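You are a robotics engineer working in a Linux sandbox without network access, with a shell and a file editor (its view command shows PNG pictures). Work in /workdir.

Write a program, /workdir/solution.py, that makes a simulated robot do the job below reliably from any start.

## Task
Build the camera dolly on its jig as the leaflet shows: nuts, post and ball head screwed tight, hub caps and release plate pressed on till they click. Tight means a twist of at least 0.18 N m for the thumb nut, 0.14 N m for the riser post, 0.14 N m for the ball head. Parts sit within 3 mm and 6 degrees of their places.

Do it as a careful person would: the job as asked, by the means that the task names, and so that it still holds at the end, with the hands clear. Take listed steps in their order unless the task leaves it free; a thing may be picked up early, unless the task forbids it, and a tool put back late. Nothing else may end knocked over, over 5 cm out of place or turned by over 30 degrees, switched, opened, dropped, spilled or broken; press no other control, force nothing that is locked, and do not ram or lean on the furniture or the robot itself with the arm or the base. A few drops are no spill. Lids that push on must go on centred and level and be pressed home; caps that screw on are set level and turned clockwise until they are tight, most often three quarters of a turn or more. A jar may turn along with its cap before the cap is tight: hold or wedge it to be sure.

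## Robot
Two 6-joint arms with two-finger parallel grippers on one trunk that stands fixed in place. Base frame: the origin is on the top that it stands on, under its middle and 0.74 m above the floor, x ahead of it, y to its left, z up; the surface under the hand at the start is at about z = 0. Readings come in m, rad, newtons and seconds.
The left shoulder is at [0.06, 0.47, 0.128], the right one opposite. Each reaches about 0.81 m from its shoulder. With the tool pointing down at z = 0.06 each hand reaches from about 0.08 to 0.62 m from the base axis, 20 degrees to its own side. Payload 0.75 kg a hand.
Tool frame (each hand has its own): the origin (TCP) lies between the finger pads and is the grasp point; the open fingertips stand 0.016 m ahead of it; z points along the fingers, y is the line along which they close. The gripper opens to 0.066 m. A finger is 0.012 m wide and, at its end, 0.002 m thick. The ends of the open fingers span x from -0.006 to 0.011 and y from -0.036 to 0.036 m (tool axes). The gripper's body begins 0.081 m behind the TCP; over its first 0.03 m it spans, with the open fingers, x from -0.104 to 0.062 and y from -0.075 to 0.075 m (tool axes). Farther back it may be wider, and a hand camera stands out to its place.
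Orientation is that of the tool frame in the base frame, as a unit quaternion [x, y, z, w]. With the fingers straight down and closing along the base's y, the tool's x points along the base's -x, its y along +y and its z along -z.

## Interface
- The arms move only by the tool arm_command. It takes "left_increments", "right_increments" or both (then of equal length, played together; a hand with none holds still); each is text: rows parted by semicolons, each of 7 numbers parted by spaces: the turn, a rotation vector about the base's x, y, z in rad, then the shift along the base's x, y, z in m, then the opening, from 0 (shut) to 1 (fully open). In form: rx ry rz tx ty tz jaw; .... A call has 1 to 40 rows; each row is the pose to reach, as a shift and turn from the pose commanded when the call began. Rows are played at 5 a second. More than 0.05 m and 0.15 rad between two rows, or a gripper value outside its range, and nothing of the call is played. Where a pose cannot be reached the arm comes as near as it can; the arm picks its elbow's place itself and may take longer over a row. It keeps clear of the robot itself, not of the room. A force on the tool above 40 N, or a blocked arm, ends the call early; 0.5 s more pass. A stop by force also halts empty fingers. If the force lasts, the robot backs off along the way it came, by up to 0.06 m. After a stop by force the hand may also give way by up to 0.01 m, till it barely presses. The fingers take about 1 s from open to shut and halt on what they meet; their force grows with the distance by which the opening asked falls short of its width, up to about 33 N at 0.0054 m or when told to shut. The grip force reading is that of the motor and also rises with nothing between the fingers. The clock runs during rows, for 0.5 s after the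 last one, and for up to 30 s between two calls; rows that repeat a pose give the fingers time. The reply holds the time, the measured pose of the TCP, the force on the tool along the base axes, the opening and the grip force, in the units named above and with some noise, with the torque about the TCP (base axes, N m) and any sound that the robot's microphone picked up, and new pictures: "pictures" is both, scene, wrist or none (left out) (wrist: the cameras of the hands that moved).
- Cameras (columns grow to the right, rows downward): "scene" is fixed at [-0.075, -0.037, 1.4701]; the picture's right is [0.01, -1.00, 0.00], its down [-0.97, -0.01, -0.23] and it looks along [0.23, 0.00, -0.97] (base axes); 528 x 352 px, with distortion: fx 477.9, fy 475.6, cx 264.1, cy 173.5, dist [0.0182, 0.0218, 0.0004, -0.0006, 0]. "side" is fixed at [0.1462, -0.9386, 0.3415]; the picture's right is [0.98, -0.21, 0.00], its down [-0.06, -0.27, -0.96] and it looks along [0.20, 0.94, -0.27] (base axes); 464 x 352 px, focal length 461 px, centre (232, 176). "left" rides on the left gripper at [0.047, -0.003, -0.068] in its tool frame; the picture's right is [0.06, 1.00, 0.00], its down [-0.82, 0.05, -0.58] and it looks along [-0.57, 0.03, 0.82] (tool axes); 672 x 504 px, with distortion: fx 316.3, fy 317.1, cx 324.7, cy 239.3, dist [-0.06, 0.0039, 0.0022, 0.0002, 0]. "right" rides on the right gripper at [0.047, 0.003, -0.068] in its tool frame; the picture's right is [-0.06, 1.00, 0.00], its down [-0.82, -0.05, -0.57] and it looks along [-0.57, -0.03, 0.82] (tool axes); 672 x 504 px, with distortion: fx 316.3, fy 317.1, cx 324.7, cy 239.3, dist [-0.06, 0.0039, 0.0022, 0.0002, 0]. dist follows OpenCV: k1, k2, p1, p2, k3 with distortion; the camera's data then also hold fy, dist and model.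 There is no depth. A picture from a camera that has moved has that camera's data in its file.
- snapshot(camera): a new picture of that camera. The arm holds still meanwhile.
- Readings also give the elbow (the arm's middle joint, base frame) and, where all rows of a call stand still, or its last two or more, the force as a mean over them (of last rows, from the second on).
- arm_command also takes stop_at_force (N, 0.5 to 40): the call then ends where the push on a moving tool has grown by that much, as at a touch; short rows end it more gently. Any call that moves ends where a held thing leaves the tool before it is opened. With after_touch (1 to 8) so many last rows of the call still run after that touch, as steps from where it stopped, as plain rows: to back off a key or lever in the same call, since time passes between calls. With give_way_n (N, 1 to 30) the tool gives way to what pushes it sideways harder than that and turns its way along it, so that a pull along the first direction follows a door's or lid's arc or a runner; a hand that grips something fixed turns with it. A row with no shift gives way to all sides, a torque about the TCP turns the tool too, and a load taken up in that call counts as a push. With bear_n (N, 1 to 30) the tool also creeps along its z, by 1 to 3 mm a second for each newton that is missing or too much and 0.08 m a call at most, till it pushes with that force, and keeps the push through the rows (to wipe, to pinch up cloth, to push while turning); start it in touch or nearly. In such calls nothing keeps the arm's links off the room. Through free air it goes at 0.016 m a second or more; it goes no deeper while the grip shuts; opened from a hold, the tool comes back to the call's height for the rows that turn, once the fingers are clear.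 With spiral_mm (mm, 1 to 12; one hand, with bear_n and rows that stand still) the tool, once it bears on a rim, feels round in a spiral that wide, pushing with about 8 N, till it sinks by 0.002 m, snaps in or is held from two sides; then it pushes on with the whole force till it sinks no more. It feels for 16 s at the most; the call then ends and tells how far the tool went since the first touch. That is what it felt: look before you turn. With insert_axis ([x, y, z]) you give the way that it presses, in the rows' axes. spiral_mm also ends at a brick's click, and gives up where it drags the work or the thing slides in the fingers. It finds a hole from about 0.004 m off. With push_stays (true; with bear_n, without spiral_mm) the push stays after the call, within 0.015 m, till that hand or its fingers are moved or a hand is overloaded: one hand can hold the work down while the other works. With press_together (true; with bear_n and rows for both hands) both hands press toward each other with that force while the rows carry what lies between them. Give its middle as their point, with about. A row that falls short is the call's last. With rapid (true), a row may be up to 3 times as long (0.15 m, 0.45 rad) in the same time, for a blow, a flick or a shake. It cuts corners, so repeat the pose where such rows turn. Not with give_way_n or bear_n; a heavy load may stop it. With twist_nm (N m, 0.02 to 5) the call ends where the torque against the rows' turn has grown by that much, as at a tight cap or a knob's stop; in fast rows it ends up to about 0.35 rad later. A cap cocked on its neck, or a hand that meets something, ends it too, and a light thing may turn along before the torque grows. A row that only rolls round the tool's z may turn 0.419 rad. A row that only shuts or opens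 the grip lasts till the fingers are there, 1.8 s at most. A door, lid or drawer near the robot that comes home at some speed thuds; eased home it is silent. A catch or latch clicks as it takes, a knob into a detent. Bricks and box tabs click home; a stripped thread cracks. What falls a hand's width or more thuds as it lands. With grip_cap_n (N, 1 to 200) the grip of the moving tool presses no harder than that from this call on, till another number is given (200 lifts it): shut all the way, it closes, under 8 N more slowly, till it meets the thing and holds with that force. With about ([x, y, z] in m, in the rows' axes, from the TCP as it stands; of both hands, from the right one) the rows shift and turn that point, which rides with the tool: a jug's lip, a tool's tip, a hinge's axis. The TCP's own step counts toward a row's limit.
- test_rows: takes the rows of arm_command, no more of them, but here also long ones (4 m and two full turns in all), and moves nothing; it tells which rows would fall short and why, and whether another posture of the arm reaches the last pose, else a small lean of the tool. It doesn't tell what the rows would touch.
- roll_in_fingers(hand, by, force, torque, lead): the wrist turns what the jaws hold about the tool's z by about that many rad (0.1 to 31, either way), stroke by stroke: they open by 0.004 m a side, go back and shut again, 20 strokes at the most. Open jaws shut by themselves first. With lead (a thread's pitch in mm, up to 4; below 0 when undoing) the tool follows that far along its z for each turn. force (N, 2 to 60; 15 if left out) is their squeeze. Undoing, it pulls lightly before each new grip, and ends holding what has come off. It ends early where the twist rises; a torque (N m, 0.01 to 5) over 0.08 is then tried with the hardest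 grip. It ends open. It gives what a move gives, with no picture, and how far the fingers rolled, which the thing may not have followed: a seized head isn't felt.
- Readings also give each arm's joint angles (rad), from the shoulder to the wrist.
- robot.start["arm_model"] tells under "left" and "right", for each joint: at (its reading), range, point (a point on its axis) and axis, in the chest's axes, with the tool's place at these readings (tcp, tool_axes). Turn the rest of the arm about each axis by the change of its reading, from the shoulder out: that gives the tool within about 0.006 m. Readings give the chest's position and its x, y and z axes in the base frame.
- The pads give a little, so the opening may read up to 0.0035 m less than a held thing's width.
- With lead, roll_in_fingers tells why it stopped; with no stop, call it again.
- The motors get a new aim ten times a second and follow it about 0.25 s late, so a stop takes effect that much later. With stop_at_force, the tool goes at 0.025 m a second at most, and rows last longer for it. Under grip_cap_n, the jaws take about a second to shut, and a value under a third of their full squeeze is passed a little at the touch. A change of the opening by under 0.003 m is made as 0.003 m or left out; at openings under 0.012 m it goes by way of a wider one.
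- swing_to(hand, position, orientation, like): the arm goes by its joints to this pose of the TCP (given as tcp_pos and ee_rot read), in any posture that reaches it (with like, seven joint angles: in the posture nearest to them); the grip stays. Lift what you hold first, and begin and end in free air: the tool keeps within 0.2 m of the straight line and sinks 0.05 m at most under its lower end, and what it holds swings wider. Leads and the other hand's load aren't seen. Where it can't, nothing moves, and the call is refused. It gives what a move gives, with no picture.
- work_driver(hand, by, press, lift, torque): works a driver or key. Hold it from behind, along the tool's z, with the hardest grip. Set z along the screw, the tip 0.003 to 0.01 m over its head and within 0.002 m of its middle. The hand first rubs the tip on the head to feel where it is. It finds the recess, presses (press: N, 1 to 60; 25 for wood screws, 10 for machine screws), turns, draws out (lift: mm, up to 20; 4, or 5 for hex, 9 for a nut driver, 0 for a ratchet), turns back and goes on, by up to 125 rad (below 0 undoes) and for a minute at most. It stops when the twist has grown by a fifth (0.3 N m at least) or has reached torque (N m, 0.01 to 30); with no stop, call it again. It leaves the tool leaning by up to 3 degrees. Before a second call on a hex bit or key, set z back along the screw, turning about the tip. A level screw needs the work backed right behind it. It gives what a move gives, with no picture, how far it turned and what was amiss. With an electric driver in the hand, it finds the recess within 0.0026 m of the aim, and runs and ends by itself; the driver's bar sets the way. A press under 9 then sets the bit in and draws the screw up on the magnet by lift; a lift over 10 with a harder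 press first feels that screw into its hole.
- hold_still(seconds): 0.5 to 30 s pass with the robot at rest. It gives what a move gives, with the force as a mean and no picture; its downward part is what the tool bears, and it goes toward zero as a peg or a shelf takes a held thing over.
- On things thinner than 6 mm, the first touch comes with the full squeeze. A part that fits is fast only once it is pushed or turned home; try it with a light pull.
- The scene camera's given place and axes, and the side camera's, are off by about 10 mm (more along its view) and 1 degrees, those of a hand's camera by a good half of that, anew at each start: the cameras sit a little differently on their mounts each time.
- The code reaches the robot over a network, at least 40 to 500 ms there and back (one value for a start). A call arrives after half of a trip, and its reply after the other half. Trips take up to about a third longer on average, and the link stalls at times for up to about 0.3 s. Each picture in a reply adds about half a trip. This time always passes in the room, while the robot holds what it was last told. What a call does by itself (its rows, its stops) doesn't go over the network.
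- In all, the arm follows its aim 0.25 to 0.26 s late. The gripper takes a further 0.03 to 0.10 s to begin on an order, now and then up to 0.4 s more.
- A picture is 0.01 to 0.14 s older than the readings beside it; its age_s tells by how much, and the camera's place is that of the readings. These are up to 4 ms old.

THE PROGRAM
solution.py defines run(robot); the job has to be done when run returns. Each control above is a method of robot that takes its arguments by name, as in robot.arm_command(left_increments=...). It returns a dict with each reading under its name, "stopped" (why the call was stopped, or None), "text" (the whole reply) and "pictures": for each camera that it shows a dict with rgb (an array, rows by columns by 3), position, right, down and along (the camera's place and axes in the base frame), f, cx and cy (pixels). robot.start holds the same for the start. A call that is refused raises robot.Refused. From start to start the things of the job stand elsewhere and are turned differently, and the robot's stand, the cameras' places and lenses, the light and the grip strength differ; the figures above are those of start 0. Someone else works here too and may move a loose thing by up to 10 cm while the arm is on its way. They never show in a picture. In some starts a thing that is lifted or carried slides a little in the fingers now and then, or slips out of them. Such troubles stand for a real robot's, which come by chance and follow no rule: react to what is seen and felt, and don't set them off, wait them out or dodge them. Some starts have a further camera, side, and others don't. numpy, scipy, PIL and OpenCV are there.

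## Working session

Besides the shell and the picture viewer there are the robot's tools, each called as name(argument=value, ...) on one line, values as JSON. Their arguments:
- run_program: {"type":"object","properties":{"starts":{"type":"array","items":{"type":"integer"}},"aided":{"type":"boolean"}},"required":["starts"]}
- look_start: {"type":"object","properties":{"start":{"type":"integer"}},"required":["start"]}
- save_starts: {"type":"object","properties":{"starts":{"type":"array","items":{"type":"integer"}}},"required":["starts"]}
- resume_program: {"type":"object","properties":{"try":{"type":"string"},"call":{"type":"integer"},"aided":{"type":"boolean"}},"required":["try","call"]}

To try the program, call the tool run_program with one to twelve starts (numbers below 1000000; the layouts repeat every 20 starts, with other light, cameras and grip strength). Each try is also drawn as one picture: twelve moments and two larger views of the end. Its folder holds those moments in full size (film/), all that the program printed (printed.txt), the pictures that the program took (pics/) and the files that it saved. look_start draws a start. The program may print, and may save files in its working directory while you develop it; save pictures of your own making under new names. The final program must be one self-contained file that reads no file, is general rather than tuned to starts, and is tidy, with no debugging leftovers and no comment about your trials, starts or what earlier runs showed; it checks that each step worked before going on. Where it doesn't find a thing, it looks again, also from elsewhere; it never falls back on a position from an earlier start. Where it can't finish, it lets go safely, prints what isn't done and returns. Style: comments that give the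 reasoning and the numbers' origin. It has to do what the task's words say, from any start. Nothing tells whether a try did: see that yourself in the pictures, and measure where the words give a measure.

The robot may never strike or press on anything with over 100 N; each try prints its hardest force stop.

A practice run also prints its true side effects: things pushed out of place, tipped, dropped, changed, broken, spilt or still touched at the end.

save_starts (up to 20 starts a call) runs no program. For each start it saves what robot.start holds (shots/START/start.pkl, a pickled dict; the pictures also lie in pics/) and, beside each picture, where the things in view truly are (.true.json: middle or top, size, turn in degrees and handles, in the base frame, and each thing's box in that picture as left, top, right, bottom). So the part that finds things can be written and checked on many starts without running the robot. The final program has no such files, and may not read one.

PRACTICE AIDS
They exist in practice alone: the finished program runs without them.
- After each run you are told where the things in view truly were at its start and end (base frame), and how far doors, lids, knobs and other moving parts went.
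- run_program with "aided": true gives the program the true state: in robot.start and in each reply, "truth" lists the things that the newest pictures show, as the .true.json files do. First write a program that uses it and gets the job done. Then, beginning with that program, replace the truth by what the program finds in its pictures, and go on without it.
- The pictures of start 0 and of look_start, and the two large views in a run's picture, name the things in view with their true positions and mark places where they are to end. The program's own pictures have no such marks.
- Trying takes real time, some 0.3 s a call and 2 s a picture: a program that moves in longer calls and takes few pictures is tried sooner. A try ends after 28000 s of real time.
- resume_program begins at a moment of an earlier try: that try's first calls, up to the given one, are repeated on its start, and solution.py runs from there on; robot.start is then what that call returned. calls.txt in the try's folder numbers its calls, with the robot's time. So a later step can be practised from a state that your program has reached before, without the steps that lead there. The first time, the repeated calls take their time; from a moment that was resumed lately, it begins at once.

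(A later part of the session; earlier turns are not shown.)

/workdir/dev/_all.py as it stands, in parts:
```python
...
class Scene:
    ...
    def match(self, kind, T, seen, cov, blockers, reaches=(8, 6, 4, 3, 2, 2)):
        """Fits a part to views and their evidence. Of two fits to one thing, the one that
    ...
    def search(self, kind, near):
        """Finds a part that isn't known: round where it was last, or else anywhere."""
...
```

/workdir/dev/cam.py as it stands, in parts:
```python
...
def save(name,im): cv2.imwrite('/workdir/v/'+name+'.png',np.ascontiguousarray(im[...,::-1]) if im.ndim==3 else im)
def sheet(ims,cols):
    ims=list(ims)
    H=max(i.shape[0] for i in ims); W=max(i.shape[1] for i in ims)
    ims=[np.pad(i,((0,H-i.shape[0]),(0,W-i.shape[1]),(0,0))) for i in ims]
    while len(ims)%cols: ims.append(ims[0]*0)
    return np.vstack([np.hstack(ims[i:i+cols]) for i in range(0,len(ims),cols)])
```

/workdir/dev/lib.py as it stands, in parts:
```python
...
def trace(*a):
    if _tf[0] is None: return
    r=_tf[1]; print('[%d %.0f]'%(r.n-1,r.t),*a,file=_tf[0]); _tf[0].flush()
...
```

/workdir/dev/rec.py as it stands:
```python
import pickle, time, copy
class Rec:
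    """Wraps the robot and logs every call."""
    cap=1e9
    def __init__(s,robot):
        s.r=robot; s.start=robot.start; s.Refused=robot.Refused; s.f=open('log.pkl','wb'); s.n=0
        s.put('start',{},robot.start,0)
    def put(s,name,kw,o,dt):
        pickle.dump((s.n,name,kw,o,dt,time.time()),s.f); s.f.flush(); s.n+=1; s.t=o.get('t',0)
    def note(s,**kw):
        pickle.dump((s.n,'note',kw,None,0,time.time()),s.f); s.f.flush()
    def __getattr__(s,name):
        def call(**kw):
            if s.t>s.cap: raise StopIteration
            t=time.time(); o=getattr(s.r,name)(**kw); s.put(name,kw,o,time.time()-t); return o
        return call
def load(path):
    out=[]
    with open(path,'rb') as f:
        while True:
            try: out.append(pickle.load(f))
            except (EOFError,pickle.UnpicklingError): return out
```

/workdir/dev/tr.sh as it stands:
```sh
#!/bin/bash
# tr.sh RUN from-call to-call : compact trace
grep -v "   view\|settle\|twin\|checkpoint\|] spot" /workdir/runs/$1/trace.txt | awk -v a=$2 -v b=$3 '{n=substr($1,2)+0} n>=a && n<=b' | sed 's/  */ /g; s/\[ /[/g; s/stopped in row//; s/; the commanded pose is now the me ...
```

```bash
cd /workdir/dev; ./tr.sh 023_start50 628 680 150 | grep -v "deck\|riser post"; echo; ./tr.sh 023_start1 658 690 150| grep -v "deck\|riser post"; grep -h square ../runs/023_*/trace.txt | awk '{printf "%s ", $NF}'
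```

```text
[628 1284] plan release plate 0 2.9 right pick 1.1 slack 5.0 tilt 25 [-149.85 -296.09 16.97] None
[630 1295] track release plate 0.6 0.71 [-4.36 -0.07 -0.77 37.44 23.65 -38.3] tilt 23.3
[633 1300] grabbed w 38.8 of 40.0 [-0.78 0.17 -0.51 -5.48 -0.73 -1.62] [0.7 -1.5 0.4]
[635 1308] track release plate 0.71 0.71 [0.31 -0.16 0.27 -3.28 -1.02 -2.5] tilt 6.3
[635 1308] track release plate 0.71 0.71 [0.35 -0.22 0.51 -10.38 2.71 -0.23] tilt 5.8
[635 1308] grip [-0.37 0.07 -0.43 -3.43 1.16 2.22]
[635 1308] track ball head 0.69 0.69 [-0.18 0.73 0.01 0.05 0.08 -10.57] tilt 0.0
[637 1312] pushed to 1.5 [0.59 -0.11 4.47] 4.6 [1.9 3.0 12.0]
[639 1316] track ball head 0.65 0.65 [0.01 0.52 0.0 -0.06 0.06 5.43] tilt 0.0
[639 1316] track release plate 0.82 0.82 [0.0 0.45 4.69 -6.33 38.59 -2.15] tilt 2.2
[639 1316] track release plate 0.83 0.83 [0.11 0.42 0.81 -8.27 38.8 -2.4] tilt 2.3
[639 1316] on seat release plate 0.83 [0.44 5.27 2.27]
[641 1320] on plate [-0.55 0.01 -0.53 5.82 -2.51 -2.77] [-5.8 -10.7 -3.7] False
[642 1321] press right 12 [-0.42 -0.57 -1.51 -2.25 -1.44 0.62] [4.9 8.4 15.1] False w 17.6
[643 1322] press right 19 [-0.52 -0.91 -1.6 -3.07 -3.03 0.86] [6.2 7.8 19.3] False w 17.6
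[644 1323] press right 26 [-0.44 -1.32 -1.59 -2.17 -3.65 0.43] [2.0 3.3 19.3] False w 17.2
[645 1325] press right 33 [-0.51 -1.59 -1.7 -1.97 -5.76 0.69] [5.3 10.0 32.4] False w 16.8
[646 1326] stop  3 (right hand): the force on the tool passed its limit at 40 N (the readings are from after the stop)
[647 1327] press right 37 [-0.34 -1.13 -0.41 2.9 -8.25 0.78] [2.6 6.8 2.7] False w 17.6
[649 1330] TROUBLE the release plate did not click
[652 1341] track ball head 0.54 0.54 [-0.42 0.08 0.03 0.3 -0.37 5.85] tilt 0.0
[652 1341] track release plate 0.77 0.77 [-0.14 -0.09 2.95 14.72 14.18 2.54] tilt 1.2
[652 1341] track release plate 0.79 0.79 [0.39 0.13 -1.52 18.16 11.22 5.82] tilt 1.2
[652 1341] on seat release plate 0.79 [0.41 3.76 1.22]
[653 1348] track ball head 0.56 0.56 [0.2 0.56 0.03 -0.0 0.0 -2.23] tilt 0.0
[653 1348] track release plate 0.8 0.8 [-0.18 -0.16 3.41 -3.45 -34.82 8.53] tilt 2.0
[653 1348] track release plate 0.8 0.8 [-0.17 -0.15 0.79 -0.15 -43.83 8.66] tilt 2.5
[653 1348] on seat release plate 0.8 [0.22 4.54 2.51]
[660 1356] grabbed w 38.8 of 40.0 [0.18 0.55 0.39 0.24 -0.13 -3.25] [-1.2 2.9 0.3]
[662 1359] track release plate 0.69 0.69 [0.51 0.09 0.05 -2.63 -14.76 -4.31] tilt 1.1
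[662 1359] track release plate 0.69 0.69 [0.54 0.07 -0.84 -5.84 8.66 -5.22] tilt 0.4
[662 1359] grip [-0.01 0.13 0.3 2.8 -14.73 4.3]
[662 1359] track ball head 0.63 0.63 [0.13 0.46 0.0 -0.02 0.16 12.94] tilt 0.0
[664 1362] pushed to 1.5 [-0.11 -0.25 3.95] 0.3 [3.3 -5.3 12.7]
[666 1366] track ball head 0.52 0.52 [0.29 0.45 0.02 -0.04 0.05 -11.21] tilt 0.0
[666 1366] track release plate 0.79 0.79 [-0.05 0.02 3.28 -4.39 -28.11 5.03] tilt 1.6
[666 1366] track release plate 0.79 0.79 [-0.09 -0.15 0.12 -24.2 -26.15 9.81] tilt 2.0
[666 1366] on seat release plate 0.79 [0.18 4.07 2.04]
[668 1370] on plate [0.13 -0.93 -0.7 -6.28 -3.11 -3.4] [6.9 -11.8 4.1] False
[669 1371] press left 12 [-0.24 0.66 -0.09 0.94 0.45 0.21] [1.9 -2.7 7.9] False w 17.6
[670 1373] press left 19 [-0.01 0.29 -0.3 -1.9 -0.2 0.52] [3.8 -7.0 21.5] False w 17.6
[671 1374] press left 26 [-0.14 0.62 -0.26 -2.64 -0.68 0.63] [-0.9 3.1 19.0] False w 17.6
[672 1375] ['heard: snap']
[672 1375] press left 33 [-0.17 0.9 -1.3 -1.27 0.81 0.05] [2.4 -4.1 30.2] True w 17.6

[658 1352] plan release plate 0 -2.2 left pick 0.7 slack 5.0 tilt 0 [-172.49 -102.4 7.28] None
[659 1356] track release plate 0.74 0.73 [0.01 -0.27 -0.08 -2.76 -0.51 -2.17] tilt 0.1
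[663 1362] grabbed w 38.7 of 40.0 [0.29 0.36 0.12 3.81 0.0 0.19] [-0.7 0.7 0.4]
[664 1364] TROUBLE there is no clear way
[665 1366] TROUBLE there is no clear way
[666 1369] TROUBLE there is no clear way
[668 1377] track release plate 0.7 0.7 [0.3 0.14 0.8 -10.13 11.84 -4.3] tilt 1.0
[668 1377] track release plate 0.69 0.69 [0.33 0.19 1.42 -18.98 26.36 -5.58] tilt 1.9
[668 1377] grip [0.7 0.14 -0.73 1.28 -15.56 4.19]
[671 1382] down [0.43 -0.7 0.55 -1.96 -1.57 1.5] [0.6 -0.1 9.5]
[674 1386] track release plate 0.73 0.72 [0.57 -0.72 0.05 -0.44 0.35 1.71] tilt 0.0
[676 1394] track ball head 0.6 0.6 [0.09 1.52 0.08 0.06 -0.1 3.91] tilt 0.0
[676 1394] plan release plate 0 0.2 left pick 0.1 slack 5.0 tilt 0 [-41.43 114.28 18.2] None
[677 1399] track release plate 0.74 0.73 [-0.05 -0.06 -0.02 0.23 0.2 2.67] tilt 0.0
[680 1404] grabbed w 38.7 of 40.0 [-0.72 -0.48 0.98 -4.59 -1.97 4.2] [-0.2 -1.0 0.0]
[682 1411] track release plate 0.75 0.75 [0.01 0.16 0.3 1.81 -9.96 -1.67] tilt 0.6
[682 1411] track release plate 0.74 0.74 [-0.02 0.16 0.38 2.08 -10.51 -1.44] tilt 0.7
[682 1411] grip [1.03 0.12 0.65 -1.66 -9.98 1.67]
[682 1411] track ball head 0.64 0.64 [-0.29 0.94 0.01 -0.04 0.05 5.75] tilt 0.0
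[684 1415] pushed to 1.5 [-0.34 0.14 3.03] 0.4 [5.9 -10.1 2.6]
[686 1418] track ball head 0.54 0.54 [0.07 1.3 0.02 -0.0 0.1 11.55] tilt 0.0
[686 1418] track release plate 0.84 0.84 [0.33 0.08 3.85 -6.99 -37.69 -17.79] tilt 2.2
[686 1418] track release plate 0.84 0.84 [0.31 0.09 0.93 -8.01 -36.62 -16.87] tilt 2.1
[686 1418] on seat release plate 0.84 [0.32 3.96 2.15]
[688 1423] on plate [-0.31 -0.46 -0.21 -3.93 -3.74 -5.59] [5.1 -10.7 3.6] False
[689 1424] press left 12 [-1.1 0.87 -0.47 2.48 1.76 -0.94] [0.5 3.2 4.4] False w 18.0
[690 1425] press left 19 [-1.17 0.8 -0.77 1.96 2.54 -0.79] [3.0 -4.9 17.3] False w 18.0
1.6 3.2 0.3 5.6 2.7 -0.3 4.5 1.4 3.1 0.2 1.6 5.5 2.4 -0.2 2.4 -0.7 3.2 0.4 4.1 1.1 6.3 3.5 0.5 6.9 4.5 1.5 
```

```bash
cd /workdir; cat src/g_scene.py
```

```text
# ---------------------------------------------------------------------------------------------
# The scene: what is where, and the ways through it
# ---------------------------------------------------------------------------------------------

# Hand poses (x, y, z in mm and yaw in degrees; mirrored for the right hand) from which the
# cameras, looking straight down, show every spot of the mat and round it at least twice.
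SURVEY = [(-10, 100, 190, 180), (70, 90, 220, 180), (80, 330, 200, -90), (10, 370, 220, -120),
          (-50, 300, 190, 0), (-20, 290, 200, 120)]
WORK_AREA = np.array([0.30, 0.56])
Match = collections.namedtuple('Match', 'T score weight')
FOUND = 0.42        # the score of a fit: good ones have 0.6 to 0.85, those to nothing under 0.3
AMPLE = 25 * MM     # room kept on the way: fast moves cut their corners by a centimetre or more


class Scene:
    def __init__(self, robot):
        self.arms = [Arm(robot, 'left'), Arm(robot, 'right')]
        self.parts, self.deck, self.leaflet = [], Part(DECKS, np.eye(4)), pose(p=[0.17, 0, 0])
        self.riding = False     # whether the deck is out of its place in the jig
        self.decoys = []        # things that looked like parts and are none
        self.avoided = []       # spots of the mat where setting a part down has failed
        self.failures = collections.Counter()       # by (arm, grasp)
        self.last_seen = {}     # by kind: where a part that went missing was last

    def other(self, arm):
        return self.arms[arm is self.arms[0]]

    def loose(self, kind):
        return [part for part in self.parts if part.kind is kind and not part.mounted]

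    def missing(self, kind):
        return COUNTS[kind] - sum(part.kind is kind for part in self.parts)

    def move(self, part, T):
        """Notes a new pose of a part, and so of all that sits on it."""
        for rider in self.parts:
            if rider.seat and rider.seat.bearer is part:
                self.move(rider, T @ inv(part.T) @ rider.T)
        part.T = T

    # -- room to move -------------------------------------------------------------------------

    def fixtures(self):
        return [(shape, np.eye(4)) for shape in (JIG, *CRADLES)] + [(DECK, self.deck.T)]

    def obstacles(self, arm, but=None, other_arm=True):
        other = self.other(arm)
        return [*self.fixtures(), (LEAFLET, self.leaflet), (STAND, arm.base),
                *(other.body(other.q, other.width) if other_arm else []),
                *[(part.shape, part.T) for part in self.parts if part is not but]]

    def room(self, movers, things, enough, skim=0.0):
        """The movers' least gap to the things and (with skim added) to the ground, as far as it
        is under enough. The bulk of hand and arm is known less well, and is given 6 mm more."""
        centres = np.array([carry(T, shape.middle) for shape, T in things])
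        radii = np.array([shape.radius for shape, _ in things])
        for shape, T in movers:
            more = 6 * MM if shape in (HAND, FOREARM) else 0
            P = carry(T, shape.probes)
            height = (P[:, 2] - ground(P, 2 * MM)).min() - more
            enough = min(enough, height + skim * (height > -MM / 2))
            apart = np.linalg.norm(centres - carry(T, shape.middle), axis=1) - radii - shape.radius
            for k in np.flatnonzero(apart < enough + more):
                if enough > 0:
                    enough = clearance(shape, T, *things[k], enough + more) - more
        return enough

    def travel(self, arm, T, **options):
        """Takes the tool to T by the lowest way that has ample room."""
        goal, start = arm.solve(T), arm.tool()
        if goal is None:
            raise Trouble('a pose is out of reach')
        things, width = self.obstacles(arm, arm.held), max(arm.width, arm.jaw)

        def room_at(q):
            load = [(arm.held.shape, arm.tool(q) @ arm.grip)] if arm.held else []
            return self.room(arm.body(q, width) + load, things, AMPLE)

        ends, ways = [(start[:3, 3], room_at(arm.q)), (T[:3, 3], room_at(goal))], []
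        # Any but a short way passes over whatever may have been moved into it: wheels are tallest.
        heights = [0] * (norm(gap(T, start)[:2]) < 0.04) + [0.1, 0.125, 0.15, 0.18, 0.21, 0.25]
        midway = arm.tool((arm.q + goal) / 2)
        for detour, height in itertools.product((False, True), heights):
            stops = [shifted(end, EZ * (height - end[2, 3])) if end[2, 3] < height - 0.01 else None
                     for end in (start, T)]
            if detour and height:   # over the mat's middle line, between the mast and the leaflet
                stops.insert(1, pose(midway[:3, :3], [0, midway[1, 3], height]))
            stops = [arm.solve(arm.drawn_in(stop), 0) for stop in stops if stop is not None]
            stops = [arm.q] + [q for q in stops if q is not None] + [goal]
            path = [q for a, b in zip(stops, stops[1:]) for q in arm.joint_path(a, b)]
            # Near its ends, the way can't have much more room than they have.
            lack = max(min(AMPLE, *[room + norm(arm.tool(q)[:3, 3] - p) / 3 for p, room in ends])
                       - room_at(q) for q in path)
            ways.append((lack, path))
            if lack < 3 * MM:
                break
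        lack, path = min(ways, key=lambda way: way[0])
        if lack > 18 * MM:
            raise Trouble('there is no clear way')
        arm.expect(arm.follow(path, **options))

    def park(self, arm):
        """Puts an idle arm out of the other's way."""
        T = arm.tool()
        if T[1, 3] * arm.side < 0.27 or T[2, 3] < 0.12:
            R = turn_onto(T[:3, 2], -EZ) @ T[:3, :3]
            R = R if arm.solve(pose(R, [0, 0.33 * arm.side, 0.17])) is not None else DOWN
            self.travel(arm, pose(R, [0, 0.33 * arm.side, 0.17]))

    # -- looking ------------------------------------------------------------------------------

    def picture(self, arm, free=True):
        view, other = arm.view(), self.other(arm)
        slid = arm.locate(view, free)
        if slid is not None:
            self.leaflet = slid @ self.leaflet
            for each in self.arms:
                each.move_base(slid)
        view.robot = [*other.body(other.q, other.width), (STAND, arm.base)]
        return view

    def evidence(self, view, tint, but=None):
        """For each pixel, from -1 to 1, whether it shows something unknown of that tint."""
        like = [*fingers(view.tool, view.width), (LEAFLET, self.leaflet)]
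        unlike = []
        (like if tint is black else unlike).extend([*view.robot, (DECK, self.deck.T)])
        (like if tint is orange else unlike).extend(self.fixtures()[:-1])
        for part in self.parts:
            if part is not but:
                (like if part.kind.tint is tint else unlike).append((part.shape, part.T))
        e = 2 * tint(view.smooth) - 1
        e = np.where(silhouette(view, unlike), np.maximum(e, 0), e)
        return np.where(grown(silhouette(view, like), 2), 0, e).astype(np.float32)

    def blockers(self, point, but=None):
        things = [*self.fixtures(), *[(p.shape, p.T) for p in self.parts if p is not but]]
        return [(shape, T) for shape, T in things if shape not in CRADLES
                and norm(carry(T, shape.middle) - point) < shape.radius + 0.05]

    def match(self, kind, T, seen, cov, blockers, reaches=(8, 6, 4, 3, 2, 2)):
        """Fits a part to views and their evidence. Of two fits to one thing, the one that
        accounts for more edge weighs more."""
        T, edges, length = fit(kind.shape, kind.tint, T, [v for v, _ in seen], cov, reaches,
                               blockers)
        pro, told, area = np.sum([agreement(*pair, kind.shape, T) for pair in seen], axis=0)
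        blank = max(0.15 * area - told, 0)      # before things of like colour, the edges decide
        filled = ((max(pro, 0) + 0.4 * blank)
                  / (told - kind.gloss * abs(T[2, 2]) * (told - pro) + blank + 20))
        return Match(T, np.sqrt(edges * length / (length + 5) * filled),
                     (edges - 0.3) * length * filled)

    def guesses(self, kind, view, evidence, pixel, floor=None):
        """The likeliest ways in which a part could lie at a pixel, by its silhouette: at the
        height given, or else on mat and bench."""
        shape = kind.shape

        def lying_at(pixel, R):
            T = pose(R, EZ * 0.02 - R @ shape.middle)
            for _ in range(2):
                height = carry(T, shape.middle)[2]
                T = pose(R, view.on_level([pixel], height)[0] - R @ shape.middle)
                T = (rested(shape, T) if floor is None else
                     shifted(T, EZ * (floor - carry(T, shape.corners)[:, 2].min())))
            return T

        distance = norm(view.on_level([pixel], 0.02)[0] - view.T[:3, 3])
        scale = 20 / (shape.radius * view.f / distance)     # the part spans about 40 pixels
        patch = cv2.warpAffine(cv2.GaussianBlur(evidence, (0, 0), 0.4 / scale),
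                               np.c_[np.eye(2) * scale, 44 - pixel * scale], (89, 89))
        found = []
        for up in kind.ups:
            tried = []
            for R in kind.lying(up, 32 if kind is AXLES else 16):
                inside = silhouette(view, [(shape, lying_at(pixel, R))], (61, 61),
                                    pixel - 30 / scale, scale)
                stencil = np.float32(1.5 * inside - 0.5 * grown(inside, 3))
                _, score, _, (x, y) = cv2.minMaxLoc(cv2.matchTemplate(patch, stencil, cv2.TM_CCORR))
                told = np.abs(stencil) * (0.3 + 0.7 * np.abs(patch[y:y + 61, x:x + 61]))
                tried.append((score / (told.sum() + 1), R, np.array([x, y]) - 14))
            found += enumerate(sorted(tried, key=lambda f: -f[0])[:3])
        # The best of each way up is let off more, as a face may be of a colour that tells nothing.
        top = max(score for _, (score, _, _) in found)
        return [lying_at(pixel + shift / scale, R) for rank, (score, R, shift) in found
                if score > max(0.35, top - (0.15 if rank else 0.4))]

    def seated(self, kind, found, seen, blockers):
        """A fit made exact by the ground, if the part stands on it: flat, where that fits."""
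        shape, T = kind.shape, found.T
        down = rested(shape, T)
        if abs(down[2, 3] - T[2, 3]) < 4 * MM:
            found = self.match(kind, down, seen, spread(3, 0.5, 3, 4), blockers)
        up, middle = T[2, :3], carry(T, shape.middle)
        face = unit(np.round(up) if not kind.round else
                    up * ([0, 0, 1] if abs(up[2]) > 0.7 else [1, 1, 0]))
        R = turn_onto(T[:3, :3] @ face, EZ) @ T[:3, :3]
        flat = pose(R, middle - R @ shape.middle)
        rise = ground(middle) - carry(flat, shape.corners)[:, 2].min()
        if angle(up, face) < 18 * DEG and abs(rise) < 6 * MM:
            flat = self.match(kind, shifted(flat, EZ * rise), seen, spread(3, 0.1, 0.2, 4),
                              blockers)
            if flat.weight > 0.85 * found.weight:
                return flat
        return found

    def best_views(self, seen, p):
        return sorted((pair for pair in seen if in_sight(pair[0], p[None])[0]),
                      key=lambda pair: norm(pair[0].T[:3, 3] - p))[:3]

    def spot_in_cradles(self, views):
        """Notes the wheels and caps that lie in their cradles, the caps' mouths to the deck."""
        for kind, cradles in ((WHEELS, CRADLES[:4]), (CAPS, CRADLES[4:])):
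            seen = [(view, self.evidence(view, kind.tint)) for view in views]
            for cradle in cradles:
                R = axes(EY * np.sign(cradle.middle[1]), EX)
                T = rested(kind.shape, pose(R, cradle.middle - R @ kind.shape.middle))
                pairs = self.best_views(seen, T[:3, 3])
                if pairs:
                    found = self.match(kind, T, pairs, spread(1.5, 0.2, 1, 3), [], (4, 3, 2, 2))
                    if found.score > 0.5:
                        self.parts.append(Part(kind, found.T))

    def spot(self, kind, views):
        """Looks for the parts of a kind that aren't known, and notes those that it finds."""
        wanted = self.missing(kind)
        seen = [(view, self.evidence(view, kind.tint)) for view in views] if wanted else []
        size = np.sort(kind.shape.high - kind.shape.low)
        blobs, found, tried = [], [], []
        for view, evidence in seen:
            mask = cv2.morphologyEx(np.uint8(evidence > 0), cv2.MORPH_OPEN, np.ones((3, 3)))
            mask = cv2.morphologyEx(mask, cv2.MORPH_CLOSE, np.ones((5, 5)))
            _, _, stats, centres = cv2.connectedComponentsWithStats(mask)
            for area, pixel in zip(stats[1:, 4], centres[1:]):
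                p = view.on_level([pixel], 0.02)[0]
                distance = norm(p - view.T[:3, 3])
                share = area / (view.f / distance) ** 2 / (0.65 * size[1] * size[2])
                if np.all(np.abs(p[:2]) < WORK_AREA) and distance < 0.42 and 0.2 < share < 4:
                    blobs.append((distance + 0.2 * abs(np.log(share)), p, view, evidence, pixel))
        for _, p, view, evidence, pixel in sorted(blobs, key=lambda blob: blob[0]):
            near = lambda q: norm((p - q)[:2]) < 0.8 * kind.shape.radius
            if sum(map(near, tried)) > 2 or any(near(part.middle) and score > 0.7
                                                for score, part in found):
                continue
            tried.append(p)
            guesses = self.guesses(kind, view, evidence, pixel)
            if 0 < np.max(np.abs(p[:2]) - MAT_HALF) < kind.shape.radius:    # just off the mat
                guesses += self.guesses(kind, view, evidence, pixel, 0)
            if np.all(np.abs(view.on_level([pixel], 0.055)[0, :2]) < [0.1, 0.05]):
                guesses += self.guesses(kind, view, evidence, pixel, DECK_Z)
            pairs, blockers = self.best_views(seen, p) or [(view, evidence)], self.blockers(p)
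            fits = [self.match(kind, T, pairs, spread(5, 4, 10, 10), blockers) for T in guesses]
            best = max(fits, key=lambda f: f.weight, default=None)
            if best and best.score > 0.4:
                best = self.untwinned(kind, best, pairs, spread(3, 1.5, 6, 6), blockers, True)
                best = self.seated(kind, best, pairs, blockers)
            if best and best.score > 0.5 and all(   # it can't lie inside something else
                    clearance(kind.shape, best.T, *thing, 0) > -5 * MM for thing in blockers):
                part = Part(kind, best.T)
                # Other things lie about on the bench, so far from the mat a fit counts less.
                beyond = np.max(np.abs(part.middle[:2]) - MAT_HALF) > 0.06
                decoy = any(k is kind and norm(q - part.middle) < 0.012 for k, q in self.decoys)
                found.append((best.score - 0.12 * beyond - 0.3 * decoy, part))
        for score, part in sorted(found, key=lambda f: -f[0]):
            if all(norm(part.middle - known.middle) > 0.8 * kind.shape.radius
                   for known in self.loose(kind)):
                trace('spot', kind.name, '%.2f' % score, part.middle * 1e3, part.T[2, :3], wanted)
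                if wanted and score > 0.47:
                    self.parts.append(part)
                    wanted -= 1
                elif not wanted:
                    self.decoys.append((kind, part.middle))
        return found

    def untwinned(self, kind, best, seen, cov, blockers, lying):
        """Of a fit and those of its twins, the one that accounts for clearly most. Only a part
        that lies about may be upside down."""
        twins = [self.match(kind, best.T @ twin, seen, cov, blockers)
                 for twin in kind.twins if lying or twin[2, 2] > 0]
        other = max(twins, key=lambda f: f.weight, default=best)
        trace('   twin %.1f %.1f' % (best.weight, other.weight))
        return other if other.weight > 1.1 * abs(best.weight) else best

    def sight(self, part, T, views, cov, wider=None, lying=False):
        """Fits a known part from the pose T on and, if that goes badly, from further afield as
        well. One that lies about may be any way up, and stands on the ground."""
        kind, blockers = part.kind, self.blockers(part.middle, part)
        seen = [(view, self.evidence(view, kind.tint, part)) for view in views]
        best = self.match(kind, T, seen, cov, blockers)
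        first = best.score
        if best.score < 0.62 and wider is not None:
            steps = np.random.default_rng(0).multivariate_normal(np.zeros(6), wider, 24)
            other = max((self.match(kind, nudged(T, step), seen, cov + wider, blockers,
                                    (16, 12, 8, 6, 4, 3, 2, 2)) for step in steps),
                        key=lambda f: f.score)
            best = other if other.score > best.score + 0.05 else best
        if part is not views[0].arm.held:
            best = self.untwinned(kind, best, seen, cov, blockers, lying)
        best = self.seated(kind, best, seen, blockers) if lying else best
        trace('  track', kind.name, '%.2f %.2f' % (first, best.score), gap(best.T, T) * 1e3, 'tilt %.1f' % (angle(best.T[:3, 2], EZ) / DEG))
        picture_of(views[-1], part.shape, best.T, kind.name + ' %.2f' % best.score)
        return best

    def track_lying(self, part, view):
        """Follows a part that lies about into a new view. Returns if it was found."""
        found = self.sight(part, part.T, [view], spread(3, 1, 1, 6), spread(7, 1, 0, 12), True)
        part.T = found.T if found.score > FOUND else part.T
        return found.score > FOUND

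    def track_deck(self, views):
        """The deck has about a millimetre of play in its jig, but a knock can leave it riding on
        the jig's wall. That is believed only if several views show it clearly."""
        blockers = [(part.shape, part.T) for part in self.parts] + [(JIG, np.eye(4))]

        def fitted(T, cov):
            return fit(DECK, DECKS.tint, T, views, cov, (8, 6, 4, 3, 2, 2), blockers)

        play, was = np.r_[1.2 * MM, 1.2 * MM, 0, 0, 0, 1.5 * DEG], gap(self.deck.T, np.eye(4))
        T, edges, length = fitted(nudged(np.eye(4), np.clip(was, -play, play)),
                                  spread(1, 0.05, 0.05, 0.7))
        others = [(fitted(self.deck.T, spread(1, 0.5, 1, 0.7)), 0.05)] if self.riding else []
        if edges < 0.4 and length > 150 and len(views) > 1:
            others += [(fitted(pose(rot(EZ * yaw * DEG), EY * y * MM), spread(2, 1, 2, 1.5)), 0.15)
                       for y, yaw in itertools.product((-4, -2, 0, 2, 4), (-2, 0, 2))]
        others = [f for f, margin in others if f[1] > max(edges, 0.3) + margin]
        trace('  deck first %.2f others' % edges, [round(f[1], 2) for f in others])
        T, edges, length = max(others, key=lambda f: f[1], default=(T, edges, length))
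        trace('  deck %.2f %.0f' % (edges, length), gap(T, np.eye(4)) * 1e3)
        picture_of(views[0], DECK, T, 'deck %.2f' % edges)
        if edges > 0.25 and length > 100:
            self.move(self.deck, T)
            self.riding = bool(others)

    def find_leaflet(self, views):
        """Fits the card's foot, then its ends, to where paper begins in the pictures."""
        papers = [silver(view.smooth) for view in views]

        def step(T, inner, outer):
            total = 0
            for view, paper in zip(views, papers):
                pixels = view.project(carry(T, np.array([inner, outer])))
                ok = np.all((pixels > 0) & (pixels < np.array(paper.shape[::-1]) - 1), (0, 2))
                x, y = pixels[:, ok].astype(int).T
                total += (paper[y, x] @ [1, -1]).sum()
            return total

        up, foot = leaning(29), np.outer(np.linspace(-0.15, 0.15, 40), EY)
        T = max((pose(rot(EZ * yaw * DEG), EX * x) for yaw in range(-9, 10)
                 for x in np.arange(0.14, 0.26, 0.003)),
                key=lambda T: step(T, foot + up * 0.004, foot - EX * 0.003))
        side = np.outer(np.linspace(0.005, 0.12, 30), up)
        inner, outer = (np.r_[side + EY * y, side - EY * y] for y in (0.206, 0.214))
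        self.leaflet = max((T @ pose(p=EY * y) for y in np.arange(-0.15, 0.15, 0.003)),
                           key=lambda T: step(T, inner, outer))

    def tour(self, arms):
        """Pictures of the whole work area, which also calibrate the arms."""
        views = []
        for arm in arms:
            self.park(self.other(arm))
            for x, y, z, yaw in SURVEY:
                R = rot(EZ * yaw * arm.side * DEG) @ rot(EY * 30 * DEG) @ DOWN
                self.travel(arm, arm.drawn_in(pose(R, np.array([x, y * arm.side, z]) * MM)),
                            picture=True)
                views.append(self.picture(arm))
        for view in views:
            if not view.on_grid:
                view.arm.locate(view, True)
        return views

    def look_at(self, arm, point, distance, unlike=()):
        """A view of a point, past the fingers, from another side than the views given."""
        things, choices = self.obstacles(arm), []
        ray = np.array([0, -np.sin(14 * DEG), np.cos(14 * DEG)])
        for spin, tilt in itertools.product(SPINS[::2], (-15, 0, 20)):
            C = pose(spin @ rot(EY * tilt * DEG) @ DOWN) @ arm.camera
            sight = C[:3, :3] @ ray
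            T = pose(C[:3, :3], point - sight * distance) @ inv(arm.camera)
            q = arm.solve(T, 0.15)
            if q is not None:
                parallax = min([angle(sight, point - v.T[:3, 3]) for v in unlike], default=1)
                choices.append((np.abs(q - arm.q).max() + 12 * max(0.7 - parallax, 0), T, q))
        for _, T, q in sorted(choices, key=lambda c: c[0]):
            if self.room(arm.body(q, arm.jaw), things, 0.02) >= 0.015:
                self.travel(arm, T, picture=True)
                return self.picture(arm)
        return None

    def look_round(self, point, distance):
        """Two views of a point, by the nearer arm."""
        arm = min(self.arms, key=lambda a: norm(carry(a.base, a.shoulder) - point))
        self.park(self.other(arm))
        arm.jaw, views = OPEN, []
        for _ in range(2):
            view = self.look_at(arm, point, distance, views)
            views += [view] if view else []
        return views

    def survey(self):
        for arm in self.arms:
            self.picture(arm)
            arm.resync()
        views = self.tour(self.arms)
        self.find_leaflet(views)
        self.track_deck(views)
        self.spot_in_cradles(views)
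        for kind in (WHEELS, NUTS, PLATES, AXLES, CAPS, HEADS, POSTS):
            self.spot(kind, views)

    def search(self, kind, near):
        """Finds a part that isn't known: round where it was last, or else anywhere."""
        known = len(self.loose(kind))
        for look in ([lambda: self.look_round(near * [1, 1, 0], 0.27)] * (near is not None)
                     + [lambda: self.tour(self.arms)]):
            views = look()
            self.track_deck(views)
            self.spot(kind, views)
            if len(self.loose(kind)) > known:
                return
        raise Trouble(f'no {kind.name} is to be seen')
```

```bash
cd /workdir/dev; grep -h TRIAL ../runs/023_*/trace.txt | awk '{k=$4" "$5; n[k]++; if($8=="True") ok[k]++} END{for(k in n) print k, ok[k]"/"n[k]}' | sort
cat > z2.py <<'E'
import re,glob,sys
for f in sorted(glob.glob('/workdir/runs/02[13]*/trace.txt')):
    cur=None; out=[]; arm=''; buf=[]
    for l in open(f):
        m=re.match(r'\[\d+ \d+\] plan (\w+ ?[a-z]*) (\d) \S+ (\w+)',l)
        if m: cur=m.group(1).strip(); arm=m.group(3)[0]
        if 'checkpoint' in l and cur=='hub cap': out+=buf+[' |']; buf=[]
        if cur=='hub cap':
            m=re.search(r'(pushed|stirred) to (\S+) \[\s*(\S+)\s+(\S+)\s+(\S+)\s*\] (\S+)',l)
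            if m:
                if m.group(1)=='pushed' and float(m.group(2))>4: buf.append(' %s%.1f:'%(arm,float(m.group(6))))
                buf.append('%.0f,'%float(m.group(5)))
            if 'TRIAL' in l: buf=[]
            if 'TROUBLE' in l: buf.append(' T')
    print('  ',f.split('/')[3].replace('_start','/'),''.join(out)[:230])
E
python3 z2.py
```

```text
1 new 22/24
1 old 22/24
2 new 20/24
2 old 20/24
3 new 19/24
3 old 14/24
4 new 8/24
4 old 8/24
   021/20  l0.3:6,2, | r0.1:5,2, | l0.3:9,3,2, | r0.3:5,1, |
   021/21  l0.3:5,2, | r0.2:6,1, | l0.2:6,2, | r0.2:6,1, |
   021/22  l0.3:9,5,1, | r0.1:8,3,1, | l0.0:6,2, | r0.3:6,1, |
   021/24  l0.2:5,2, | r0.2:6,2, | l0.1:7,3, | r0.2:5,2, |
   021/26  l0.1:6,2, | T r0.2:5,2, | l0.1:5,1, | r0.4:5,4, |
   021/28  l0.3:5,2, | r0.4:9,4,1, | l0.3:6,2, | r0.1:5,1, |
   021/29  l0.1:7,2, | T r0.4:10,10,10, r0.4:10,6,3, | l0.2:6,2, | r0.2:5,2, |
   021/30  l0.2:6,3, | r0.2:6,1, | l0.6:9,3,2, | r0.4:5,1, |
   021/31  l0.3:3,2, | r0.3:8,4,1, | l0.4:10,10,5,2, | r0.1:6,2, |
   021/32  l0.4:10,4,2, | r0.3:6,2, | l0.3:5,2, | r0.2:8,8,2,1, |
   021/33  l0.1:6,2, | r0.2:5,3, | l0.4:6,3, | T r0.4:5,2, |
   021/37  l0.3:10,10,5,2, | r0.2:5,2, | l0.4:5,2, | r0.3:6,3, |
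   023/1  l0.5:10,6,2, | r0.3:9,4,2, | l0.2:5,2, | r0.2:6,2, |
   023/17  l0.2:8,8,2,1, | r0.1:7,2, | l0.3:6,2, | r0.1:7,1, |
   023/22  l0.5:9,3,2, | r0.6:10,6,2, | l0.1:5,2, | r0.1:5,3, |
   023/29  l0.1:6,3, | r0.3:9,6,1, | l0.4:6,2, | r0.1:6,2, |
   023/31  l0.2:7,3, | r0.0:9,4,2, | l0.3:5,2, | r0.3:8,8,8,8, r0.1:6,1, |
   023/37  l0.5:10,6,2, | r0.0:9,5,2, | l0.0:5,2, | r0.6:9,4,1, |
   023/43  l0.1:5,2, | r0.2:6,1, | l0.1:5,3, | r0.2:7,8,8,5, r0.4:7,8,8,8, r0.3:8,8,7,8, T r0.2:5,2, |
   023/44  l0.2:6,3, | r0.2:6,1, | l0.1:6,2, | r0.2:6,2, |
   023/48  l0.5:10,7,3, | r0.4:6,2, | l0.1:6,3, | r0.2:6,2, |
   023/50  l0.0:5,2, | r0.5:10,5,2, | l0.6:10,6,3, | r0.3:8,8,8,5, r0.5:8,7,7,5, r0.1:4,-0, |
   023/56  l0.7:11,6,3, | r0.1:6,1, | l0.3:8,8,8,8, l0.2:8,8,8,8, l0.2:8,8,8,7, T l0.2:6,2, | r0.5:10,6,2, |
   023/59  l0.0:7,2, | r0.6:10,5,3, | l0.3:5,3, | r0.2:7,7,7,5, r0.2:8,8,7,7, r0.3:8,7,7,7, T r0.7:9,5,2, |
```

```bash
cd /workdir/dev; ./tr.sh 023_start59 440 527 130 | grep -v "deck first\|track axle"
```

```text
[440 990] plan hub cap 0 7.5 right pick 4.7 slack 5.0 tilt 15 [-80.04 -149.98 19.1] None
[442 996] track hub cap 0.84 0.83 [0.0 0.18 0.08 0.05 -0.31 0.1] tilt 90.0
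[444 1001] grabbed w 15.1 of 16.3 [-0.79 0.31 -0.36 3.89 -2.22 7.51] [0.6 1.1 0.7]
[447 1006] track hub cap 0.82 0.82 [0.05 -0.08 0.2 -2.42 -0.24 -0.32] tilt 90.7
[447 1006] track hub cap 0.81 0.81 [0.06 -0.03 0.45 -3.67 -0.78 0.66] tilt 90.6
[447 1006] grip [-0.18 0.04 -0.67 -0.25 -2.43 0.23]
[447 1006] deck 0.56 66 [0.6 -0.08 0.0 -0.04 -0.01 30.53]
[447 1006] track wheel 0.77 0.77 [-1.22 -0.18 -0.03 0.15 -0.01 -24.28] tilt 90.0
[448 1008] pushed to 5.5 [-0.27 -0.22 8.99] 0.4 [-3.9 -10.1 0.2]
[450 1014] stirred to 4.5 [0.17 -1.67 7.8] 0.5 [2.7 1.0 0.2]
[451 1018] stirred to 3.3 [-2.18 -3.89 7.71] 0.4 [3.7 2.4 0.1]
[451 1018] TRIAL 4 new 2.2 -0.3 False 4
[453 1021] track hub cap 0.8 0.8 [-0.05 -0.04 0.01 -5.04 -0.75 3.21] tilt 89.7
[453 1021] track hub cap 0.8 0.8 [-0.04 -0.03 0.1 -5.34 -0.89 3.31] tilt 89.7
[453 1021] grip [-0.14 0.03 -0.75 -0.06 -7.47 -3.06]
[453 1021] deck 0.0 0 [0.59 -0.01 0.0 0.0 0.0 26.18]
[453 1021] track wheel 0.31 0.31 [-0.02 0.32 0.0 -0.06 -0.0 1.44] tilt 90.0
[455 1024] pushed to 5.5 [0.25 0.29 4.81] 0.1 [-2.8 -6.4 -1.1]
[456 1026] pushed to 0.0 [-0.01 0.59 0.19] 0.1 [-3.3 -7.5 -0.6]
[456 1026] TRIAL 4 old 0.3 2.2 True 3
[458 1029] track hub cap 0.81 0.81 [-0.02 0.02 0.06 -0.56 -0.24 1.71] tilt 90.1
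[458 1029] track hub cap 0.81 0.81 [-0.03 0.03 0.13 -0.49 -0.59 2.8] tilt 90.1
[458 1029] grip [-0.1 0.04 -0.8 0.17 -8.03 -4.78]
[458 1029] deck 0.0 0 [0.59 -0.01 0.0 0.0 0.0 26.18]
[458 1029] track wheel 0.31 0.31 [-0.18 0.3 -0.0 -0.02 -0.01 5.57] tilt 90.0
[460 1033] pushed to 5.5 [-0.46 -0.95 7.78] 0.2 [-3.4 -9.6 0.5]
[461 1034] pushed to 1.3 [-0.92 -1.59 7.7] 0.9 [-5.5 -18.0 3.4]
[462 1038] stirred to 3.2 [-2.83 -2.98 7.45] 0.6 [3.4 1.8 -0.9]
[464 1044] stirred to 2.9 [-3.97 -6.5 5.22] 0.5 [5.4 6.0 -3.7]
[464 1044] TRIAL 4 new -2.2 0.3 False 6
[466 1047] track hub cap 0.79 0.79 [0.0 -0.04 0.1 9.06 0.31 -0.71] tilt 90.8
[466 1047] track hub cap 0.79 0.79 [-0.01 -0.03 0.13 9.26 0.25 0.06] tilt 90.8
[466 1047] grip [-0.25 0.04 -0.81 0.09 1.03 -4.06]
[466 1047] deck 0.0 0 [0.59 -0.01 0.0 0.0 0.0 26.18]
[466 1047] track wheel 0.31 0.31 [-0.58 0.09 -0.0 -0.03 -0.01 21.35] tilt 90.0
[468 1050] pushed to 5.5 [0.49 -0.88 7.59] 0.3 [-3.0 -9.6 0.4]
[469 1052] pushed to 1.1 [-0.36 -1.76 7.59] 0.8 [-4.9 -19.4 3.7]
[470 1056] stirred to 3.1 [-2.45 -2.96 7.53] 0.5 [4.5 3.1 -1.6]
[472 1061] stirred to 3.0 [-3.8 -3.6 7.29] 0.9 [3.1 1.3 -0.5]
[472 1061] TRIAL 4 old -0.3 -2.2 False 6
[474 1064] track hub cap 0.8 0.8 [-0.02 -0.07 0.14 12.3 -0.37 3.94] tilt 91.0
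[474 1064] track hub cap 0.8 0.8 [-0.03 -0.07 0.12 14.85 -0.46 3.96] tilt 91.1
[474 1064] grip [-0.47 0.06 -0.83 0.57 13.33 -7.99]
[474 1064] deck 0.0 0 [0.59 -0.01 0.0 0.0 0.0 26.18]
[474 1064] track wheel 0.31 0.31 [0.02 0.22 0.0 0.0 -0.0 4.25] tilt 90.0
[476 1068] pushed to 5.5 [-0.12 0.04 7.18] 0.2 [-2.8 -9.5 0.2]
[477 1069] pushed to 0.7 [-0.85 -0.35 7.19] 0.9 [-4.6 -19.9 3.0]
[478 1074] stirred to 2.7 [-2.91 -2.24 7.22] 0.5 [4.2 -1.0 0.5]
[480 1079] stirred to 2.7 [-5.88 -7.23 4.98] 0.8 [7.8 5.6 -2.5]
[482 1082] track hub cap 0.78 0.78 [-0.02 -0.05 0.15 12.63 -0.04 1.99] tilt 90.7
[482 1082] track hub cap 0.78 0.78 [-0.01 -0.04 0.14 13.93 0.1 1.47] tilt 90.7
[482 1082] grip [-0.68 0.06 -0.84 0.82 25.96 -9.98]
[482 1082] deck 0.0 0 [0.59 -0.01 0.0 0.0 0.0 26.18]
[482 1082] track wheel 0.31 0.31 [-0.08 0.3 0.0 -0.08 -0.01 5.57] tilt 90.0
[484 1085] pushed to 5.5 [0.71 -0.73 7.52] 0.2 [-2.9 -9.1 -0.2]
[485 1087] pushed to 1.0 [0.04 -0.84 7.55] 0.8 [-5.3 -18.2 4.3]
[486 1091] stirred to 3.0 [-3.22 -2.25 7.48] 0.8 [4.0 0.9 -0.9]
[488 1096] stirred to 3.0 [-4.56 -3.82 7.37] 0.6 [3.6 2.1 -0.7]
[490 1099] track hub cap 0.78 0.78 [0.0 -0.05 0.04 8.54 0.37 -0.66] tilt 90.7
[490 1099] track hub cap 0.78 0.78 [-0.01 -0.05 0.01 9.5 0.75 -0.53] tilt 90.8
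[490 1099] grip [-0.85 0.06 -0.78 0.87 34.51 -9.28]
[490 1099] deck 0.0 0 [0.59 -0.01 0.0 0.0 0.0 26.18]
[490 1099] track wheel 0.28 0.28 [0.19 0.38 0.0 0.05 0.0 9.39] tilt 90.0
[492 1103] pushed to 5.5 [0.12 -0.22 7.52] 0.3 [-3.6 -9.4 0.0]
[493 1104] pushed to 1.0 [-0.51 -0.64 7.37] 1.0 [-5.0 -19.7 4.4]
[494 1108] stirred to 2.9 [-2.75 -2.96 7.42] 0.6 [3.7 -0.4 0.6]
[496 1114] stirred to 2.9 [-4.41 -3.46 7.19] 0.9 [2.8 -1.6 0.8]
[497 1115] TROUBLE the hub cap does not go on
[499 1125] track hub cap 0.75 0.75 [0.08 0.02 -0.0 -0.42 9.78 -2.67] tilt 92.4
[499 1125] track hub cap 0.75 0.75 [0.13 0.01 -0.19 -0.02 10.3 -0.81] tilt 92.4
[499 1125] grip [-1.08 0.04 -0.69 0.46 44.28 -6.55]
[502 1131] down [-2.47 0.93 0.81 5.05 0.02 7.89] [2.8 2.4 8.0]
[505 1136] track hub cap 0.76 0.77 [-2.55 0.68 0.02 0.34 -0.01 7.16] tilt 90.0
[507 1143] deck 0.57 441 [0.11 -0.7 0.01 0.4 -0.19 3.73]
[507 1143] track wheel 0.78 0.78 [-0.09 0.06 -0.13 0.49 0.0 1.23] tilt 90.0
[507 1143] plan hub cap 0 0.3 right pick 0.3 slack 5.0 tilt 15 [-2.55 -104.26 19.17] None
[508 1149] track hub cap 0.82 0.82 [0.01 0.05 -0.01 0.36 -0.4 -4.55] tilt 90.0
[511 1154] grabbed w 15.1 of 16.3 [0.69 -0.19 -0.04 6.14 2.31 7.21] [3.6 5.7 0.7]
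[513 1161] track hub cap 0.8 0.8 [-0.01 -0.59 0.3 -8.71 0.22 -0.82] tilt 89.7
[513 1161] track hub cap 0.79 0.79 [-0.04 -0.34 1.55 -31.36 1.19 -1.92] tilt 88.4
[513 1161] grip [0.32 -0.01 -0.4 -0.22 -8.71 0.79]
[513 1161] deck 0.0 0 [0.11 -0.7 0.0 0.0 0.0 3.73]
[513 1161] track wheel 0.77 0.77 [0.02 -0.1 -0.03 0.23 0.02 0.78] tilt 90.0
[515 1165] pushed to 5.5 [-0.26 0.27 8.87] 0.7 [-4.7 -15.4 2.9]
[516 1169] stirred to 4.4 [0.75 -0.7 4.72] 0.1 [4.6 6.0 -2.2]
[517 1170] pushed to 0.0 [0.09 -0.88 2.23] 0.4 [-3.8 -14.0 2.3]
[520 1177] braced [3.21 0.05 -0.54 3.94 -2.1 7.68] [-3.1 9.0 1.5]
[521 1179] ['heard: snap']
[521 1179] ['heard: snap']
[521 1179] press right 12 [-0.09 1.32 0.16 3.24 1.21 1.34] [-4.2 -20.4 6.9] True w 15.1
[521 1179] press left 12 [1.0 -0.04 0.38 0.45 -3.36 -1.28] [-2.0 14.4 -1.0] True w 25.9
[527 1188] plan riser post 1 10.8 left pick 4.4 slack 5.0 tilt 52 [33.87 397.97 23.37] [0.0 105.0 11.0]
```

```bash
cd /workdir/dev; ./tr.sh 023_start59 298 447 130 | grep "] deck [0-9]\|track wheel\|checkp\|plan\|TRIAL\|braced" | tail -42; grep -n "def picture_of" -A22 lib.py; ls ../runs/023_start59/o*.jpg | wc -l
```

```text
[322 747] TRIAL 1 old -2.2 0.4 True 4
[325 752] deck 0.0 0 [0.59 0.2 0.0 0.0 0.0 26.18]
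[325 752] track wheel 0.57 0.57 [0.15 -1.29 -0.04 -0.59 0.02 -25.69] tilt 90.0
[330 765] TRIAL 1 new -0.4 -2.2 True 5
[333 769] deck 0.0 0 [0.59 0.2 0.0 0.0 0.0 26.18]
[333 769] track wheel 0.17 0.17 [-0.38 -0.17 0.0 -0.03 0.0 -8.23] tilt 90.0
[339 786] braced [4.05 -2.5 -2.35 -5.38 -3.88 -10.12] [-6.9 -12.2 -0.1]
[347 799] plan hub cap 0 7.3 right pick 4.6 slack 5.0 tilt 15 [-79.98 -220.0 19.13] None
[354 818] deck 0.51 149 [0.59 -0.01 -0.0 0.0 -0.01 30.92]
[354 818] track wheel 0.4 0.4 [-1.21 -0.21 -0.0 0.01 0.0 38.26] tilt 90.0
[358 830] TRIAL 2 old 2.2 -0.3 False 4
[360 832] deck 0.55 82 [0.6 -0.68 0.0 -0.06 0.04 9.75]
[360 832] track wheel 0.75 0.75 [-1.33 -1.27 -0.03 0.45 0.03 -19.09] tilt 90.0
[364 842] TRIAL 2 new 0.3 2.2 True 4
[367 846] deck 0.42 77 [0.6 -0.23 -0.0 -0.0 0.01 25.85]
[367 846] track wheel 0.68 0.68 [-1.51 -1.27 -0.03 0.33 0.02 -10.61] tilt 90.0
[372 859] TRIAL 2 old -2.2 0.3 True 5
[375 863] deck 0.82 87 [0.59 0.43 0.0 -0.17 0.03 14.46]
[375 863] track wheel 0.75 0.75 [-1.51 -1.24 -0.03 0.34 0.02 -14.27] tilt 90.0
[379 872] TRIAL 2 new -0.3 -2.2 True 4
[381 875] deck 0.54 80 [0.57 0.51 0.0 -0.02 -0.05 50.05]
[381 875] track wheel 0.72 0.72 [0.08 -1.2 -0.03 0.3 0.02 6.85] tilt 90.0
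[388 890] braced [1.71 -0.8 1.12 -0.3 2.6 9.58] [-3.8 6.2 0.4]
[396 904] plan hub cap 0 7.5 left pick 4.7 slack 5.0 tilt 15 [-79.92 220.45 19.1] None
[403 922] deck 0.0 0 [0.59 -0.01 0.0 0.0 0.0 26.18]
[403 922] track wheel 0.68 0.68 [-0.07 1.31 -0.03 -0.27 -0.0 -4.88] tilt 90.0
[407 931] TRIAL 3 new 2.2 -0.3 True 4
[409 934] deck 0.0 0 [0.59 -0.01 0.0 0.0 0.0 26.18]
[409 934] track wheel 0.38 0.38 [1.03 0.47 -0.02 -0.16 -0.0 32.85] tilt 90.0
[412 939] TRIAL 3 old 0.3 2.2 True 3
[414 942] deck 0.0 0 [0.59 -0.01 0.0 0.0 0.0 26.18]
[414 942] track wheel 0.31 0.31 [0.56 0.21 -0.01 -0.07 -0.0 24.74] tilt 90.0
[417 947] TRIAL 3 new -2.2 0.3 True 3
[419 950] deck 0.0 0 [0.59 -0.01 0.0 0.0 0.0 26.18]
[419 950] track wheel 0.35 0.35 [0.66 0.24 -0.02 -0.17 -0.01 39.55] tilt 90.0
[423 962] TRIAL 3 old -0.3 -2.2 False 4
[426 966] deck 0.0 0 [0.59 -0.01 0.0 0.0 0.0 26.18]
[426 966] track wheel 0.37 0.37 [0.71 0.4 -0.02 -0.3 -0.01 41.38] tilt 90.0
[432 977] braced [0.12 0.64 -0.57 -2.29 0.3 -0.64] [-2.4 -8.9 0.9]
[440 990] plan hub cap 0 7.5 right pick 4.7 slack 5.0 tilt 15 [-80.04 -149.98 19.1] None
[447 1006] deck 0.56 66 [0.6 -0.08 0.0 -0.04 -0.01 30.53]
[447 1006] track wheel 0.77 0.77 [-1.22 -0.18 -0.03 0.15 -0.01 -24.28] tilt 90.0
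52:def picture_of(view,shape,T,label):
53-    if _tf[0] is None: return
54-    _tf.append(0); p=carry(T,shape.middle); im=overlay(view,[(shape,T)],p,max(0.028,shape.radius*1.15),300,label='%d %s'%(_tf[1].n-1,label))
55-    cv2.imwrite('o%03d.jpg'%(len(_tf)-2),np.ascontiguousarray(im[...,::-1]))
56-
57-def note(arm):
58-    if _tf[0] is None: return
59-    _tf[1].note(arm=arm.name,aim=arm.aim.copy(),q=arm.q.copy())
60-    ex=[l for l in arm.reply['text'].split('\n') if l.startswith('heard')]
61-    if ex: trace('   ',ex)
62-def checkpoint(s,name):
63-    """saves the program's state so that a resumed try can go on from here"""
64-    r=s.arms[0].robot
65-    for a in s.arms: a.robot=None
66-    with open(name+'.ck','wb') as f: _Pk(f).dump((r.n,s))
67-    for a in s.arms: a.robot=r
68-    trace('== checkpoint',name,'call',r.n-1)
69-def _consts():
70-    c={}
71-    for k in [*COUNTS,DECKS]:
72-        c[k.name]=k; c[k.name+'/shape']=k.shape
73-        for i,g in enumerate(k.grasps): c['%s/%d'%(k.name,i)]=g
74-    return c
291
```

```bash
cd /workdir/dev; python3 - <<'E'
import re
n=0
idx=[]
for l in open('/workdir/runs/023_start59/trace.txt'):
    if re.search(r'\]\s+(track |deck [0-9])',l):
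        n+=1
        c=int(l[1:].split()[0])
        if 'wheel' in l and (330<=c<=335 or 400<=c<=415 or 445<=c<=470): idx.append(n)
print(n,idx)
import cv2
from cam import save,sheet
save('a',sheet([cv2.imread('/workdir/runs/023_start59/o%03d.jpg'%i)[...,::-1] for i in idx],4))
E
```

```text
291 [86, 118, 123, 128, 144, 149, 154, 159]
```

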